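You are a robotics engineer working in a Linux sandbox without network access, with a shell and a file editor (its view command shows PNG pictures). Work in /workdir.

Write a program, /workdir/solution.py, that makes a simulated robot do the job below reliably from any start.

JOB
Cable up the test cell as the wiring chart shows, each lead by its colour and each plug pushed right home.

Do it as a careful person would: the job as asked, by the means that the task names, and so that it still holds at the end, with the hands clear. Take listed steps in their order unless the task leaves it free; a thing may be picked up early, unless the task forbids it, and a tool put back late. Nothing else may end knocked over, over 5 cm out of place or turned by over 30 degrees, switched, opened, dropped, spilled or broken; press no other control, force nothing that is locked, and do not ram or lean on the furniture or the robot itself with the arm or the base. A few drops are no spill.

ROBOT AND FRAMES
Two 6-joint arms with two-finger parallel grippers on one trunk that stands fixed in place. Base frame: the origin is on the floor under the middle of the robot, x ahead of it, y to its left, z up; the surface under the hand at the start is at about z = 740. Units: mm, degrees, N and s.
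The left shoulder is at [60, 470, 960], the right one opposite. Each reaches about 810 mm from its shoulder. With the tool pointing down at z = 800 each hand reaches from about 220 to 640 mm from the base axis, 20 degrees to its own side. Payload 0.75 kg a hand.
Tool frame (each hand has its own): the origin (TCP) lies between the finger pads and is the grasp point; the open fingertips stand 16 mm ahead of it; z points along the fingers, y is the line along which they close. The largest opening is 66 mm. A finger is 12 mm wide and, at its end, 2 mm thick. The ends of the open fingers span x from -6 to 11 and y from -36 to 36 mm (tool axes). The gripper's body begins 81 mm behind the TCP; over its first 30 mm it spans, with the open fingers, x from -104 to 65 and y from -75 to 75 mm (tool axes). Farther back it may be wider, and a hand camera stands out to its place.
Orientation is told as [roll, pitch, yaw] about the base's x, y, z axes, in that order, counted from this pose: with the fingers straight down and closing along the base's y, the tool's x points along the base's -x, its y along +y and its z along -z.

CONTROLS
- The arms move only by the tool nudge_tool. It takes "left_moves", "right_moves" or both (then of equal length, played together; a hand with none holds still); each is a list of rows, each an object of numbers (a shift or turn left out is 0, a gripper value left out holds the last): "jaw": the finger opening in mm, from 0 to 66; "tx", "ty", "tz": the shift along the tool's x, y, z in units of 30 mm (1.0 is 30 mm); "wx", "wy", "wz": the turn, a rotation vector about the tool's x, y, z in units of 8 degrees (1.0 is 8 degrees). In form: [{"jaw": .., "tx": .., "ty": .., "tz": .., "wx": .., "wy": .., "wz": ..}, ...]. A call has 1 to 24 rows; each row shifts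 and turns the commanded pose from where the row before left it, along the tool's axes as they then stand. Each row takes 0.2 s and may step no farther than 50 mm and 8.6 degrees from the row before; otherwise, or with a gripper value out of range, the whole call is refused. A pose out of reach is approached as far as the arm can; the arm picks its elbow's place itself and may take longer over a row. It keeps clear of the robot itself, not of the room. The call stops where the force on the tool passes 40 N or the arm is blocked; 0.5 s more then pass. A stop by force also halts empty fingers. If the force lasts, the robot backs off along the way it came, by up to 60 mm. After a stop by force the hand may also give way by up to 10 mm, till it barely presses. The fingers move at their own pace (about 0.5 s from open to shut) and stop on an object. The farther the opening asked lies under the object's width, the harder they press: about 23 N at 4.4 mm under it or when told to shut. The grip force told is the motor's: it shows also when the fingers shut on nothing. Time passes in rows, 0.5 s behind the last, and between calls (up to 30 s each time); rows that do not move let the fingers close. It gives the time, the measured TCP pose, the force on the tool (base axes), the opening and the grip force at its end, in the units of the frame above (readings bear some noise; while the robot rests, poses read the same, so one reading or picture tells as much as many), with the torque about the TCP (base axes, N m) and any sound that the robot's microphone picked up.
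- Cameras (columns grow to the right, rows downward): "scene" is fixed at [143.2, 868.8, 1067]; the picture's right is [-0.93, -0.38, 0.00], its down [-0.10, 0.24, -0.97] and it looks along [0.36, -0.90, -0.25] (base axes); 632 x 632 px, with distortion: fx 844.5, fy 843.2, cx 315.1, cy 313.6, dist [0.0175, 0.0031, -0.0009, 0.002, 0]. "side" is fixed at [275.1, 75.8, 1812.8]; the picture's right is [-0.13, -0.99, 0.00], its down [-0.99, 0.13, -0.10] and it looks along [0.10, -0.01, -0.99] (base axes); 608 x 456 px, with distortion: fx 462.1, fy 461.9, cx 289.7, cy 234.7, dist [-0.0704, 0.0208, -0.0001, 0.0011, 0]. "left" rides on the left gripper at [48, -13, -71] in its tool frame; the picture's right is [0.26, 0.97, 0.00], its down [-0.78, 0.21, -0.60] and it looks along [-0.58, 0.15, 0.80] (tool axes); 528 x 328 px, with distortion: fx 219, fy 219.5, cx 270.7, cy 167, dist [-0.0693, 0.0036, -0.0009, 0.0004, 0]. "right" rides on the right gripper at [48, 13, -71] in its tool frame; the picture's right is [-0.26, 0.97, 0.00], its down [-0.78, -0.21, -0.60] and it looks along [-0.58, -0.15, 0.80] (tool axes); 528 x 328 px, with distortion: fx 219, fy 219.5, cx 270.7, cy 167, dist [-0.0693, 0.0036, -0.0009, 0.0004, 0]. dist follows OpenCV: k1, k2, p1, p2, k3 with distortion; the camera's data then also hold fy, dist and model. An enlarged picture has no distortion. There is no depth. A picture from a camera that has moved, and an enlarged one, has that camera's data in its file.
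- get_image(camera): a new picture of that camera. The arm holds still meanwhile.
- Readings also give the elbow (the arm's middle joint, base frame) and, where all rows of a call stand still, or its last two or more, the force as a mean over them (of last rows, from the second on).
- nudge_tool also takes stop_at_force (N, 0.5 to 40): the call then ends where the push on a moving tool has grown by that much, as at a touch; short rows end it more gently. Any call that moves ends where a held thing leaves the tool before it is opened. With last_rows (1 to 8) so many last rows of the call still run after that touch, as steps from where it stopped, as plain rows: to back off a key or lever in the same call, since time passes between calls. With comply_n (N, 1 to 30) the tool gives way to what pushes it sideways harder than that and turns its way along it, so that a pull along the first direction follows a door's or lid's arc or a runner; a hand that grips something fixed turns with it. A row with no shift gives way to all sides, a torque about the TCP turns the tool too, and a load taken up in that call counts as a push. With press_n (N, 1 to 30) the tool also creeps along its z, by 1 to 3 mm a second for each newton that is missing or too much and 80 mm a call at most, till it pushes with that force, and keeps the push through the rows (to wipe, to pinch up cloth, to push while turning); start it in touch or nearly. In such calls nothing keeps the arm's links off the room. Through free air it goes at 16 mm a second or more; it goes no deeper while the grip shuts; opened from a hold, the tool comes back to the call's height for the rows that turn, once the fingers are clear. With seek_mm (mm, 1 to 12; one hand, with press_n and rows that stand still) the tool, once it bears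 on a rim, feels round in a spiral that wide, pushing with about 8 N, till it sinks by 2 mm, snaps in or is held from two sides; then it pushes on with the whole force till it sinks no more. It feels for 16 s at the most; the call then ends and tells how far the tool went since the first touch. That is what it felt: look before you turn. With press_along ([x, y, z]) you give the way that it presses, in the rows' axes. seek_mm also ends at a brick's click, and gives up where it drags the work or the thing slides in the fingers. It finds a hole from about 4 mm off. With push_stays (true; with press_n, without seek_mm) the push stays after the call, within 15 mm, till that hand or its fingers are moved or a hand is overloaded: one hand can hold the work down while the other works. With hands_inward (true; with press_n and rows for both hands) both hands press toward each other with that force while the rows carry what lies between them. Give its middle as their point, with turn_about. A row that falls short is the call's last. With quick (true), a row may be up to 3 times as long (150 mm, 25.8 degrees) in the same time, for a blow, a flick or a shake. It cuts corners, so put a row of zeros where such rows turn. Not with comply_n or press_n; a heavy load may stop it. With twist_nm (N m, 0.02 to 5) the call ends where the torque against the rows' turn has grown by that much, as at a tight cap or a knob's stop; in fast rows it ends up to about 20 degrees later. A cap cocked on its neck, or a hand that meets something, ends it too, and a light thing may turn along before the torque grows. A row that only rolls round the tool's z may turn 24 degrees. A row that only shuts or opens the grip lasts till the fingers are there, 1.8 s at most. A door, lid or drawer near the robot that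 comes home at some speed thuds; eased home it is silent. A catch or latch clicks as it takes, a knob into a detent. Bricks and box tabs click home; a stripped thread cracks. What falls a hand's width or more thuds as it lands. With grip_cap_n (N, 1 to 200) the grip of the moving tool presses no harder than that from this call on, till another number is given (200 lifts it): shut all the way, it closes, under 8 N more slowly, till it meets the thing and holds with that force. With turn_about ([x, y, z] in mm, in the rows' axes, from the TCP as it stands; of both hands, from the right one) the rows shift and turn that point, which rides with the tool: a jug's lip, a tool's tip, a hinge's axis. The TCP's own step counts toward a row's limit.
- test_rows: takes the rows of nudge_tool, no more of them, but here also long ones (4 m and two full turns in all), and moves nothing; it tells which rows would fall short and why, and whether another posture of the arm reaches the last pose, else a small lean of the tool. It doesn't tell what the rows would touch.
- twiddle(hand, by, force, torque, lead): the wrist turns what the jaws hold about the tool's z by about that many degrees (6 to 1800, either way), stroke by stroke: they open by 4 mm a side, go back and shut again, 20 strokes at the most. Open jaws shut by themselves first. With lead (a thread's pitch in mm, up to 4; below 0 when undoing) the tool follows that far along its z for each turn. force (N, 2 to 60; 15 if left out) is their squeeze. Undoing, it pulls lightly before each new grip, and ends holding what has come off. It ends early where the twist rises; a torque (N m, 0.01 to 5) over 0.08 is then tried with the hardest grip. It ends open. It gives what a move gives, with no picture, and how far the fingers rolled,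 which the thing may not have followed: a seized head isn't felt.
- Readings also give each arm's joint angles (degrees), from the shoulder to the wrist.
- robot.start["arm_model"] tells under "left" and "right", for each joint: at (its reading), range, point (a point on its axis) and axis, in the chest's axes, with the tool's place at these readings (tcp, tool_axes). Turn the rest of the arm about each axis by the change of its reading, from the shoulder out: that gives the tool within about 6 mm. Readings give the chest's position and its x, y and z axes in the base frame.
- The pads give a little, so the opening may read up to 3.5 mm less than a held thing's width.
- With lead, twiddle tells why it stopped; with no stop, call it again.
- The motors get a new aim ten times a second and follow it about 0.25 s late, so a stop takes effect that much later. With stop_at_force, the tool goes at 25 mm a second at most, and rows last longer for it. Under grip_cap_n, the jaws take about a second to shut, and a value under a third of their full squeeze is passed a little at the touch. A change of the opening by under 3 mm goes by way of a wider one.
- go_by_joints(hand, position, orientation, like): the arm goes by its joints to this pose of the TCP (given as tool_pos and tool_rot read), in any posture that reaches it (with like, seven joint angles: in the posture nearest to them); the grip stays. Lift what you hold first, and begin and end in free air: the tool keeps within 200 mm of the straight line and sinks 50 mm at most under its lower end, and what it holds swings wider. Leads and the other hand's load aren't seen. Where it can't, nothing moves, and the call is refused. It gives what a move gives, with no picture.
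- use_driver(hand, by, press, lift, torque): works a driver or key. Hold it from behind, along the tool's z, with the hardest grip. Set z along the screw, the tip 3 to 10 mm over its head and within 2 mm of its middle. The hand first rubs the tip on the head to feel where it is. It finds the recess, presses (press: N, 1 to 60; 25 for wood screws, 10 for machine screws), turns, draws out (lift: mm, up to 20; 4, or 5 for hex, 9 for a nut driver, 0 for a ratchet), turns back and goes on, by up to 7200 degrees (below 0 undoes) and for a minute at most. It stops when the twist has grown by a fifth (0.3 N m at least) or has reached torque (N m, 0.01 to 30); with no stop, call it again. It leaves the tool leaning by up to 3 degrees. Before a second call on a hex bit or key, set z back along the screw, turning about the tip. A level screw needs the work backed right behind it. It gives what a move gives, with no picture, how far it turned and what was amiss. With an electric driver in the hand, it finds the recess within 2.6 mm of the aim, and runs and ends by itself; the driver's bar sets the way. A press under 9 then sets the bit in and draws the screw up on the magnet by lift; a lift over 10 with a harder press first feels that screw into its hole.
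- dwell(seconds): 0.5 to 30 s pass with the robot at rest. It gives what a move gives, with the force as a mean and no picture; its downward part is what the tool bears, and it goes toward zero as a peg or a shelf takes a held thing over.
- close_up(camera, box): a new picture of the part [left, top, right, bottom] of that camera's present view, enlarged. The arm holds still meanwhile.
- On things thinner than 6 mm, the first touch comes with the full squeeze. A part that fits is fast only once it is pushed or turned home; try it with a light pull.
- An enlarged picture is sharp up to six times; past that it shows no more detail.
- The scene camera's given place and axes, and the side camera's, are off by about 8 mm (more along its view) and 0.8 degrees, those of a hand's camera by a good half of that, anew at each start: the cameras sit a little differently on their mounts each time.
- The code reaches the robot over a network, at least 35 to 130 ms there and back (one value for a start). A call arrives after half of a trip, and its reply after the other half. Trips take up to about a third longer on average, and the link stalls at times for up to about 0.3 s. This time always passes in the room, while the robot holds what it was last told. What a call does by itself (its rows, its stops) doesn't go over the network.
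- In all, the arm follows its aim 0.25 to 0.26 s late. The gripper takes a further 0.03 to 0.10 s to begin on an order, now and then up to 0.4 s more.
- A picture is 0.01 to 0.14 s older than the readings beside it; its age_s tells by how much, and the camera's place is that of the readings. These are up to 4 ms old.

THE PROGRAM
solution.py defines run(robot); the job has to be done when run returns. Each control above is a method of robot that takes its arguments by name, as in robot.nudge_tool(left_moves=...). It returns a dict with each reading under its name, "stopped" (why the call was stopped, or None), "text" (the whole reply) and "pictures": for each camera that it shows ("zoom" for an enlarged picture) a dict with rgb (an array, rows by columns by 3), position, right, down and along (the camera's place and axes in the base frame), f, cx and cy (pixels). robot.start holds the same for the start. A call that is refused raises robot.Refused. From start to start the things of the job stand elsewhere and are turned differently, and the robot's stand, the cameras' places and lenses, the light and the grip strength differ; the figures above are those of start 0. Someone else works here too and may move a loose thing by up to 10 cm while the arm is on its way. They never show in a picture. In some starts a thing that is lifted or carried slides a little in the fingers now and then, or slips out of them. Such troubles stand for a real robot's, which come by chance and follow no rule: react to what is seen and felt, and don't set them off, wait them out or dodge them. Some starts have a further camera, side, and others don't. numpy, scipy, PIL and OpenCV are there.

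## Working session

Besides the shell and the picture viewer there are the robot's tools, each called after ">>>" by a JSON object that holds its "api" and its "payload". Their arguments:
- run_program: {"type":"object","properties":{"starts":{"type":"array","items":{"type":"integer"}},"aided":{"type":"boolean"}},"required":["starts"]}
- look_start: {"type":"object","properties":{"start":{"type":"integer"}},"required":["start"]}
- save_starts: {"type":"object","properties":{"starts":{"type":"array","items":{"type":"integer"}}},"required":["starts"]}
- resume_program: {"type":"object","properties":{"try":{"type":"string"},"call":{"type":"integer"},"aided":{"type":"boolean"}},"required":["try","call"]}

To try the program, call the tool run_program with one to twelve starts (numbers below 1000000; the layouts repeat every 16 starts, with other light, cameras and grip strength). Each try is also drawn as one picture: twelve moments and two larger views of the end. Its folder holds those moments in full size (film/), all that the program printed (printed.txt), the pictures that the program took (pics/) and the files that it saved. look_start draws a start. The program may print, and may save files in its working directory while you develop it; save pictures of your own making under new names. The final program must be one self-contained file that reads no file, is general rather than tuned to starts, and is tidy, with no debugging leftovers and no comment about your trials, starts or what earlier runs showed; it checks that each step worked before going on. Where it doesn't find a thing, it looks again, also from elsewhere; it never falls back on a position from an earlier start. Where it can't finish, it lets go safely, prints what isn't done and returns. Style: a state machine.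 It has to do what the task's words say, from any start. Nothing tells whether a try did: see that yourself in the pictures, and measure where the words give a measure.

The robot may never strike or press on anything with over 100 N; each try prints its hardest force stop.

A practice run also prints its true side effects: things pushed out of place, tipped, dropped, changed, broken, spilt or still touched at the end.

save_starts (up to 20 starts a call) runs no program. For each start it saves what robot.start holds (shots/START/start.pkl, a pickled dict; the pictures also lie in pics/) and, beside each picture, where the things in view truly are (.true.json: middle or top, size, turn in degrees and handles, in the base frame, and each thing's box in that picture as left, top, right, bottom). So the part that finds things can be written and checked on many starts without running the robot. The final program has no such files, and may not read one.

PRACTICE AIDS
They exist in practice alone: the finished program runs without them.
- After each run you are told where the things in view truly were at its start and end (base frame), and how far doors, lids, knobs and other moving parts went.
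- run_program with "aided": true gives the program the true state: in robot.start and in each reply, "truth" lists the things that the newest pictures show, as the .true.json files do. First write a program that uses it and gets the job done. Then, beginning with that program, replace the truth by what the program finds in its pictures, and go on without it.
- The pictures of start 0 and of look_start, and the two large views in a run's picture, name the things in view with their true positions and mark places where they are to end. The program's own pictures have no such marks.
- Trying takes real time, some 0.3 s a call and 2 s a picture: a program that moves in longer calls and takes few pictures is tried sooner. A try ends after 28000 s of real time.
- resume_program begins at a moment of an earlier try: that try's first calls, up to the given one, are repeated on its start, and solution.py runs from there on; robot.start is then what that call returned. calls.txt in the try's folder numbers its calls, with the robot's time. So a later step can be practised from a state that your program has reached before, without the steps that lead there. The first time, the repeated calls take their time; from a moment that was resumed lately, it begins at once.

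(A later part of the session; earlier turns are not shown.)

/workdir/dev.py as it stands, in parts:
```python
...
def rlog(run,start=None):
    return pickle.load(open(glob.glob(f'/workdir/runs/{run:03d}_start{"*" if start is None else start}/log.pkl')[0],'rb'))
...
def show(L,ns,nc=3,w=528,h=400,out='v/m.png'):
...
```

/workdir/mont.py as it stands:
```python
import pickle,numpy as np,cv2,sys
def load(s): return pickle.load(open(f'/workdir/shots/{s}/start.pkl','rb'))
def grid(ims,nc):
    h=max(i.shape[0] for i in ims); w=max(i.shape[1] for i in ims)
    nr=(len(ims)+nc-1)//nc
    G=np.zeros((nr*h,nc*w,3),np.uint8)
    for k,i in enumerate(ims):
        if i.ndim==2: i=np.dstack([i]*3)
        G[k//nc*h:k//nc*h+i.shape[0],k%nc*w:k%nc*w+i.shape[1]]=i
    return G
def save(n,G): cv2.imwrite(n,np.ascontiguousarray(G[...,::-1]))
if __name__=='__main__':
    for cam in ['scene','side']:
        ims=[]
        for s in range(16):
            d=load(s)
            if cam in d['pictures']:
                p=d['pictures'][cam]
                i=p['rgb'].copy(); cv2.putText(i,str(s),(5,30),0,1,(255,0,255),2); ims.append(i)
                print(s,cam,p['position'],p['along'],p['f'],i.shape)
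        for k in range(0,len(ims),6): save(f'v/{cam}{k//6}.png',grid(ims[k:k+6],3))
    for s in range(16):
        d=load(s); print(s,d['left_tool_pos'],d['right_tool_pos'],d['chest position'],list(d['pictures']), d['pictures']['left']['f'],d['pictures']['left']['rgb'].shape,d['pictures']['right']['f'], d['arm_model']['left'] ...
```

View /workdir/runs/020_start0/film.png

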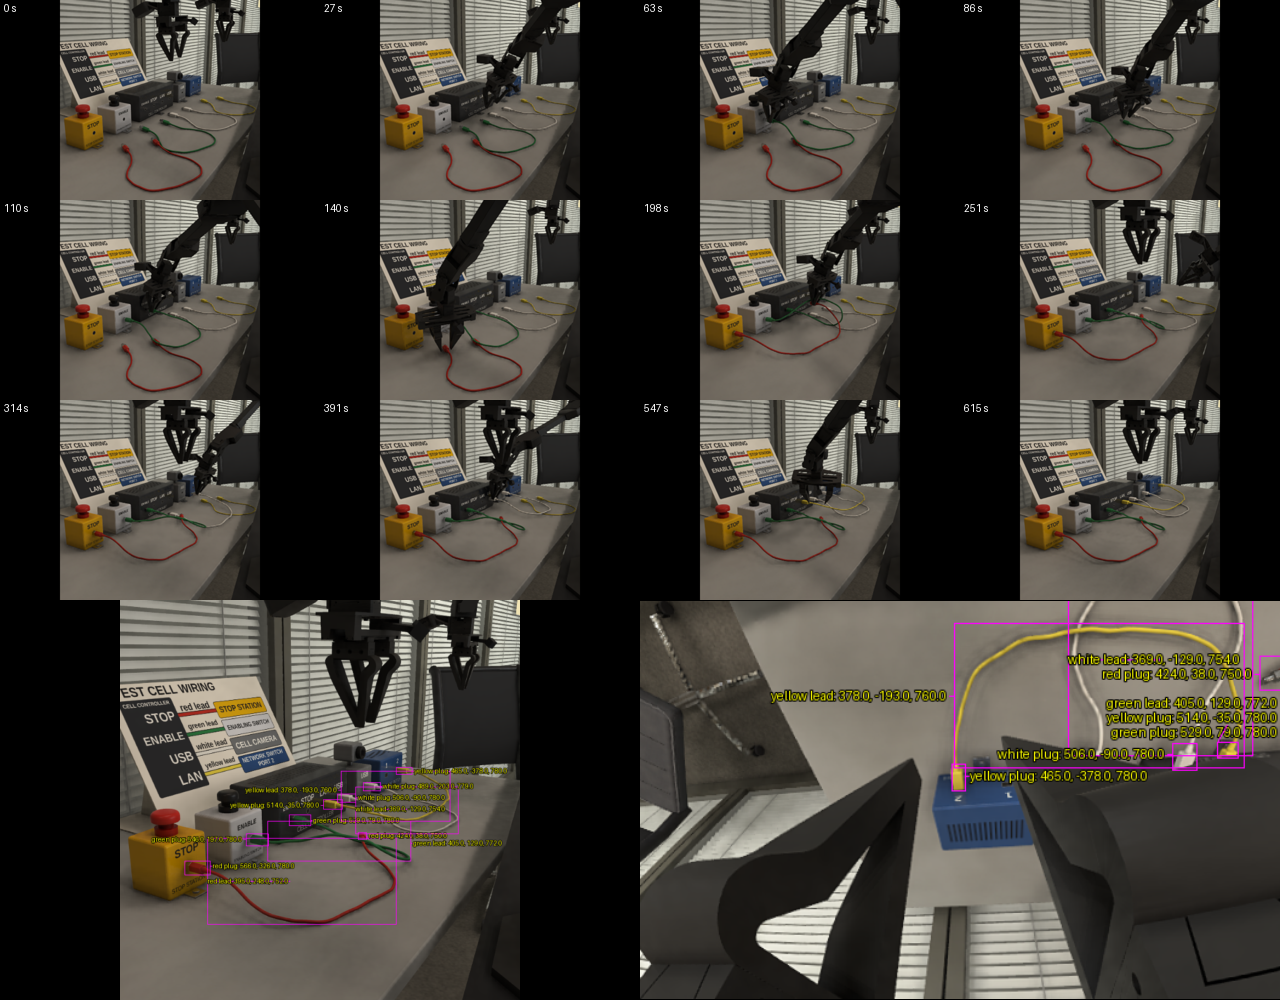

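```bash
cd /workdir && sed -n '/^\[13[0-9]\] choose/,/^\[18[0-9]\] choose/p' runs/020_start0/printed.txt | cut -c1-200 | head -90
```

```text
[135] choose red  t=175.4
[135] find red  t=175.4
   [137] sightings [([-125.0, 229.0], -30, 1.15)]
[137] approach red ('controller', 'STOP') t=178.6
   grip Grip(tilt=22, swivel=0, lean=0, height=4.5)
   [139] sightings [([-132.0, 225.0], -30, 1.14)]
   [139] plug 0.95 [432.21 237.14 742.91   0.48   2.29 -41.2 ] in hand [ 22.32  -6.67 -75.63  -0.3    2.32  -2.69]
[139] grasp red  t=181.8
   [140] step to [417. 251. 781.] miss [ 0.85 -1.13  1.43 -0.23 -0.19 -0.29] F [-5.6  2.5  2. ] 25.8
   [141] plug 0.98 [433.44 236.97 744.47   1.4    2.54 -41.15] in hand [  0.4    1.13 -23.71   0.79   0.85   0.35]
   [142] step to [418. 250. 768.] miss [ 0.23 -0.47 -0.76  0.07 -0.04  0.19] F [-5.   4.   2.7] 25.8
   [143] step to [418. 250. 758.] miss [-1.06  0.74 -0.24  0.34  0.12 -0.07] F [ 1.5 -1.4  2.3] 25.8
   [144] plug 0.95 [434.14 237.1  745.26  -0.39   3.2  -41.71] in hand [ 1.74  0.86  1.12 -2.04 -0.33 -0.54]
   [145] jaw 0 12.0 F [ 0.2 -0.3  2.9]
[145] carry red  t=190.6
   [146] step to [417. 251. 820.] miss [ 0.58 -0.21 -0.49 -0.21 -0.22  0.4 ] F [ 1.7 -0.7 -7.6] 12.0
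   [147] step to [440.  38. 820.] miss [ 5.72  8.89 -4.22  0.72  0.59  1.17] F [-6.5 11.8  0.9] 12.0
[147] sight red  t=198.4
   [148] step nose [-41.34   5.11  -1.5 ] turn [0.2  0.27 0.38] F [-6.3 10.3  1.6] 12.0
   [149] step nose [-43.3    4.64  -4.2 ] turn [0.01 0.31 0.51] F [ 7.3 -8.2 -3.5] 12.0
   [150] step nose [-45.25   4.08  -3.93] turn [0.4  0.34 0.46] F [-0.6  2.8 -3.1] 12.0
   [151] plug 0.39 [482.95  35.8  774.61   2.21   0.05 -10.95] in hand [ 5.62  1.14 -0.31  1.91 -0.24 -2.65]
   [151] plug 0.4 [485.08  35.79 773.55   0.49  -0.43 -10.55] in hand [ 7.74  1.31 -1.56  0.23 -0.83 -2.25]
   [151] plug 0.4 [485.36  35.92 773.56   0.23  -1.04 -10.26] in hand [ 8.    1.39 -1.75  0.01 -1.46 -1.96]
   [151] plug 0.6 [479.11  36.12 777.12   1.03   0.42  -7.73] in hand [ 1.74 -0.09  2.25  0.7   0.06  0.57]
   [151] plug 0.35 [497.43  35.66 770.85  -7.42 -26.42 -13.85] in hand [ 22.06   3.52 -12.22  -5.75 -27.28  -5.66]
   [151] plug 0.34 [482.61  36.19 771.58  -2.14   2.54 -10.82] in hand [ 5.26  1.45 -2.7  -2.61  1.94 -2.54]
   [151] plug 0.4 [484.92  35.79 773.64   0.75  -0.48 -10.67] in hand [ 7.58  1.33 -1.49  0.49 -0.86 -2.37]
   [151] plug 0.21 [490.52  34.15 773.94   1.8    9.19  -8.24] in hand [13.55 -0.26  1.91  0.83  8.85  0.02]
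   [151] plug 0.35 [464.26  37.51 782.27  -0.62 -20.85  -8.73] in hand [-11.97  -0.48   0.74   0.6  -21.26  -0.46]
   [151] plug 0.32 [476.14  37.12 774.13   0.9    6.46  -9.36] in hand [-1.22  0.97  1.11  0.14  6.07 -1.08]
   [151] plug 0.29 [469.14  35.   790.58  -1.29 -43.28 -12.42] in hand [ -3.05  -0.96   3.24   1.58 -43.63  -4.4 ]
red lead: the plug sits askew in the fingers
[151] put_down red  t=203.4
   [152] step to [433.  43. 789.] miss [-6.61 -6.18 -2.95  0.45  0.12 -0.91] F [  7.5 -10.1  -4. ] 11.9
   [153] step to [433.  43. 762.] miss [-4.02 -3.98  0.82 -0.28 -0.24 -0.67] F [ 0.9 -1.4  2.3] 11.9
[153] let_go red  t=208.2
   [154] jaw 29 29.1 F [-2.7  3.8  2.9]
[154] choose red  t=209.6
[154] find red  t=209.6
   [157] sightings [([-89.0, 7.0], -60, 1.28), ([-110.0, 58.0], 100, 0.79)]
[157] approach red ('controller', 'STOP') t=214.5
   grip Grip(tilt=29, swivel=0, lean=0, height=7.0)
   [159] sightings [([-105.0, 2.0], -60, 1.28), ([-134.0, 50.0], 120, 0.87)]
   [159] plug 1.0 [422.67  17.26 745.39  10.35   3.42 -72.24] in hand [ 26.38 -16.16 -68.68   5.74   8.37  -3.64]
   grip Grip(tilt=29, swivel=0, lean=0, height=7.0)
   [161] sightings [([-107.0, 3.0], -63, 1.29), ([-127.0, 56.0], 107, 0.8)]
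   [161] plug 1.0 [422.4   17.37 744.66   9.29   4.47 -72.36] in hand [ 34.42   6.34 -67.72   4.41   8.48   0.28]
[161] grasp red  t=220.8
   [162] step to [415.  36. 787.] miss [-1.68  0.54 -2.28  0.31  0.42  0.03] F [-4.8  7.6  2.7] 19.9
   [163] plug 0.29 [423.69  18.93 747.78  13.32  -9.11 -69.12] in hand [  3.16   0.82 -21.08  10.67  -8.24   4.13]
red lead: the plug is not where it was seen
[163] choose red  t=223.7
[163] find red  t=223.7
   [165] step to [352.  28. 949.] miss [ -1.93   0.31 -13.15   1.18   1.03  -0.45] F [ 0.2  1.1 -4.7] 65.8
   [167] sightings [([-90.0, 8.0], -60, 1.27), ([-110.0, 61.0], 100, 0.77)]
[167] approach red ('controller', 'STOP') t=231.6
   grip Grip(tilt=29, swivel=0, lean=0, height=6.0)
   [169] sightings [([-105.0, 3.0], -60, 1.28), ([-129.0, 54.0], 110, 0.83)]
   [169] plug 1.0 [422.36  17.04 745.3   10.1    3.47 -72.19] in hand [ 32.78 -17.23 -66.79   5.79   7.76  -3.8 ]
[169] grasp red  t=236.2
   [170] step to [415.  36. 786.] miss [-0.02  0.74 -0.54 -0.16  0.28  0.03] F [-5.1  7.1  1.2] 33.0
   [171] plug 0.3 [423.33  18.37 747.34  11.75  -8.   -70.06] in hand [  2.93  -1.55 -23.69   7.77  -7.53   2.89]
red lead: the plug is not where it was seen
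[171] choose red  t=239.1
[174] survey white  t=1.5
   [176] jaw 66 65.8 F [-3.2 -4.4  0. ]
   tips True [ 46.59  15.   -71.34]
   [179] search 0.64 [540.65 -31.78 784.32   2.99  -0.26 -10.  ]
   [180] search 0.79 [540.65 -31.78 784.32   0.02   0.26 -14.99]
   [180] front controller [ 3.58  1.07 -1.11  1.37 -0.67  2.54] 37 / 46
     skew [ 0.15  0.    0.12  0.73  0.69 -0.94]
   [182] search 0.76 [ 509.93 -230.35  776.      0.      0.    -12.45]
   [183] search 0.79 [ 509.93 -230.35  776.      0.      0.    -12.45]
   [183] front cell camera [ 0.41  0.12 -0.39 -1.29  0.98 -0.38] 15 / 17
     skew [ 1.47  0.23 -2.17 -2.14  0.51 -2.97]
   [182] search 0.85 [ 486.19 -360.8   777.      0.      0.     -8.94]
   [184] search 0.88 [ 486.35 -359.82  777.      0.      0.     -8.94]
   [184] front network switch [-2.02  0.5   1.75  0.1   0.04 -0.28] 23 / 23
     skew [ 1.73  0.29 -2.99 -1.93  0.5  -2.85]
   [186] search 0.9 [ 483.49 -358.71  778.      0.      0.     -9.43]
   [186] front network switch [-0.9   0.03  0.23  0.14  0.69 -0.23] 23 / 23
     skew [ 3.11  0.04 -4.5  -1.79  0.48 -2.65]
   [188] search 0.81 [ 481.26 -356.65  778.      0.      0.     -9.8 ]
   [188] front network switch [-1.73 -0.28  1.11  0.31  1.29 -0.08] 22 / 23
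     skew [ 3.75 -0.   -5.24 -1.8   0.5  -2.68]
   [190] search 0.91 [ 504.4  -216.12  778.      0.      0.     -9.95]
   [190] front cell camera [-2.07 -0.04  1.38  0.02  1.5   0.29] 17 / 17
     skew [ 3.95 -0.02 -5.51 -1.97  0.5  -2.94]
   [192] search 0.94 [ 498.04 -212.68  782.      0.      0.     -9.5 ]
```

```bash
cd /workdir && python3 - <<'E'
from dev import *
L=rlog(20,0); show(L,[139,144,151,157,161,163,171,403,417])
E
```

```text
(no output)
```

View /workdir/v/m.png

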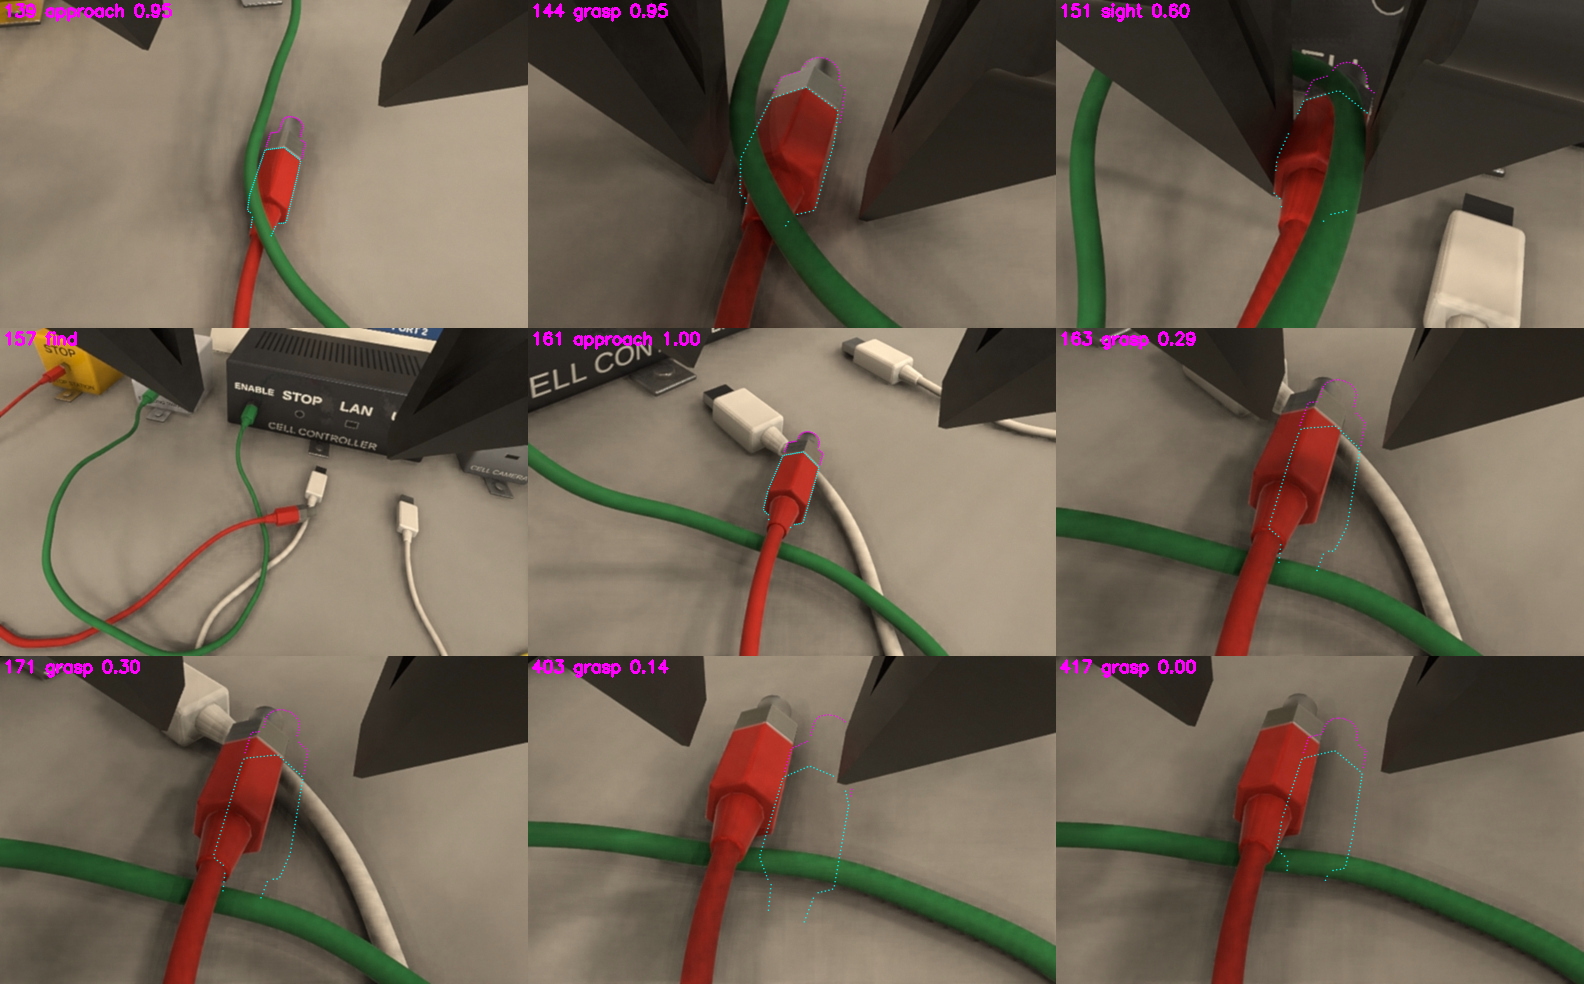

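```bash
cd /workdir && grep -B14 -E "lead: " runs/020_start4/printed.txt | cut -c1-180; echo =========; grep -B9 -E "lead: " runs/020_start6/printed.txt | cut -c1-180
```

```text
   [93] sightings [([-91.0, -56.0], -10, 1.27), ([-145.0, -41.0], 160, 0.76)]
   [93] plug 0.81 [423.65 -47.69 750.35  -5.58   7.66 -15.04] in hand [ 22.59   1.22 -63.9   -6.54   6.5    3.93]
[93] grasp green  t=130.0
   [94] step to [406. -41. 790.] miss [ 0.82 -1.32  1.18 -0.16  0.   -0.35] F [-7.6 10.8  1.5] 26.0
   [95] plug 0.8 [423.9  -47.91 748.17  -9.75   8.23 -14.23] in hand [  2.39   3.96 -26.97  -4.13  -0.03   0.9 ]
   [96] step to [406. -41. 773.] miss [-1.65  2.43 -3.2   0.65  0.2   0.3 ] F [  9.  -14.8  -5.6] 26.0
   [97] step to [406. -41. 763.] miss [ 1.55 -2.56  3.52 -0.63 -0.39  0.19] F [-5.1  6.6  2.8] 26.0
   [98] plug 0.77 [427.3  -49.94 743.63   6.52   3.15 -14.66] in hand [ 2.42  2.65 -8.45 17.26 -2.44  0.23]
   [100] step to [408. -46. 758.] miss [ 2.4  -2.64 12.28 -1.07 -0.52 -0.11] F [-6.1 12.3  2.2] 26.0
   [101] plug 1.0 [425.49 -47.52 749.17  17.7    2.28 -14.3 ] in hand [-5.13  3.17 -7.21 12.06  1.39  0.63]
   [103] step to [405. -47. 763.] miss [-4.84  7.84 40.51 -4.21 -1.63 -0.39] F [ 4.3 -7.9 -2.8] 26.0
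   [104] plug 0.99 [426.36 -47.46 749.56  17.16   1.96 -14.  ] in hand [  8.09 -14.57 -37.51   3.17   2.32   0.22]
   [105] step to [406. -46. 763.] miss [-1.31 -0.15 51.66 -5.84 -2.6  -0.92] F [-4.5  9.5  0.9] 26.0
   [106] jaw 0 0.0 F [  5.4 -10.1  -0.7]
green lead: the fingers shut to 0 mm, not on the plug alone
[106] let_go green  t=159.9
   [107] jaw 29 28.9 F [ 1.1 -2.4  1. ]
[107] choose green  t=161.4
[107] find green  t=161.4
   [109] sightings [([-87.0, -50.0], 0, 1.2)]
[109] approach green ('controller', 'ENABLE') t=164.0
   grip Grip(tilt=22, swivel=0, lean=-8, height=8.333333333333334)
   [111] sightings [([-92.0, -57.0], -10, 1.25)]
   [111] plug 0.9 [424.65 -49.06 748.54 -16.07   7.5  -14.08] in hand [ 17.8   -8.03 -69.89  -8.98   6.61  -4.75]
[111] grasp green  t=167.2
   [112] step to [408. -37. 790.] miss [-0.73 -0.59 -2.68  0.26 -0.03 -0.54] F [ 2.4 -3.1  2.4] 20.0
   [113] plug 0.63 [418.4  -46.97 753.99 -10.54   6.13 -15.24] in hand [ -4.43   8.18 -14.51  13.39  -0.67  -0.48]
green lead: the plug is not where it was seen
--
   [214] sightings [([-56.0, 192.0], 0, 1.28), ([-112.0, 197.0], 170, 0.82)]
[214] approach red ('controller', 'STOP') t=325.5
   grip Grip(tilt=29, swivel=0, lean=0, height=4.5)
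   [216] sightings [([-56.0, 189.0], 0, 1.3), ([-112.0, 189.0], -180, 0.89)]
   [216] plug 0.96 [495.66 187.29 746.34   1.75   0.68  -7.29] in hand [ 34.84  -1.51 -68.41   2.08   0.7    0.79]
[216] grasp red  t=328.5
   [217] step to [473. 190. 783.] miss [-0.09  1.13 -2.81 -0.06  0.13 -0.07] F [-6.3  5.2  2.4] 25.9
   [218] step to [473. 190. 783.] miss [ 0.11 -0.66 -0.51 -0.32  0.16 -0.21] F [ 0.4  0.4 -4.9] 25.9
   [219] plug 0.98 [495.2  187.97 746.54   3.5    0.91  -6.96] in hand [ -0.34   0.69 -23.22   2.06   0.22   0.56]
   [220] step to [473. 190. 769.] miss [ 3.25 -0.84  2.57 -0.72 -0.43 -0.07] F [-4.1  4.   3.5] 25.9
   [221] step to [473. 190. 759.] miss [ 0.46 -4.01  0.68 -0.45 -0.36 -0.43] F [-0.4  1.6  3.3] 25.9
   [222] plug 0.78 [498.67 187.89 747.39   8.58  -6.86  -7.37] in hand [ 2.51  4.58 -2.38  5.98 -6.98  0.21]
   [223] step to [475. 189. 757.] miss [-3.16 -6.12  4.36 -0.4   0.04 -0.77] F [-6.1  3.  13.1] 25.3
   [224] plug 0.7 [507.15 186.92 748.95   4.83 -19.42 -10.38] in hand [ 10.8    6.84  -8.99  -2.46 -12.83  -1.23]
red lead: the plug is not between the fingers
=========
   [121] plug 0.94 [481.26 309.78 744.7   -3.02   2.16  21.99] in hand [-0.4  -0.38 -0.75  0.13 -0.17 -0.02]
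   [122] jaw 0 11.7 F [-2.8  4.1  5.3]
[122] carry red  t=158.1
   [123] step to [461. 303. 820.] miss [ 1.72 -2.02  2.5  -0.51 -0.4  -0.13] F [-0.2  0.3 -5.6] 11.7
   [125] step to [436.  31. 820.] miss [-0.78  2.94 -4.11  0.53  0.46  0.01] F [-5.1  8.3  1.4] 11.7
[125] sight red  t=167.8
   [126] step nose [-45.12   0.59  -1.65] turn [ 0.05 -0.04  0.11] F [-5.3  7.4  3.4] 11.7
   [127] plug 0.96 [475.44  24.91 777.81   0.37  -1.56  -9.03] in hand [-0.25  0.12 -0.75  0.57 -1.03  0.38]
   [128] front controller [-0.  0.  0. -0.  0.  0.] 0 / 46
red lead: the socket is not to be seen
--
   [350] plug 1.0 [ 401.52 -364.69  747.17    0.51   -0.9   -21.04] in hand [ 0.3  -1.48 -0.67 -0.22 -0.91  0.04]
   [351] jaw 0 13.7 F [1.7 0.8 2.9]
[351] carry yellow  t=470.9
   [352] step to [ 384. -357.  800.] miss [-0.69 -0.   -0.54  0.11  0.28 -0.1 ] F [-0.5 -0.3 -6.1] 13.7
   [353] step to [ 388. -377.  800.] miss [ 0.12 -0.05 -0.24  0.16 -0.3   0.  ] F [ 5.4  3.2 -5. ] 13.7
[353] sight yellow  t=474.7
   [354] step nose [-45.47  -0.52  -0.57] turn [-0.02 -0.17 -0.04] F [-5.3 -1.6  0.7] 13.7
   [355] plug 1.0 [ 422.1  -381.95  779.97   -0.17    0.39   -7.23] in hand [-0.34 -0.09  0.08 -0.22 -0.36  1.35]
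   [356] front network switch [ 0. -0.  0.  0.  0.  0.] 0 / 23
yellow lead: the socket is not to be seen
```

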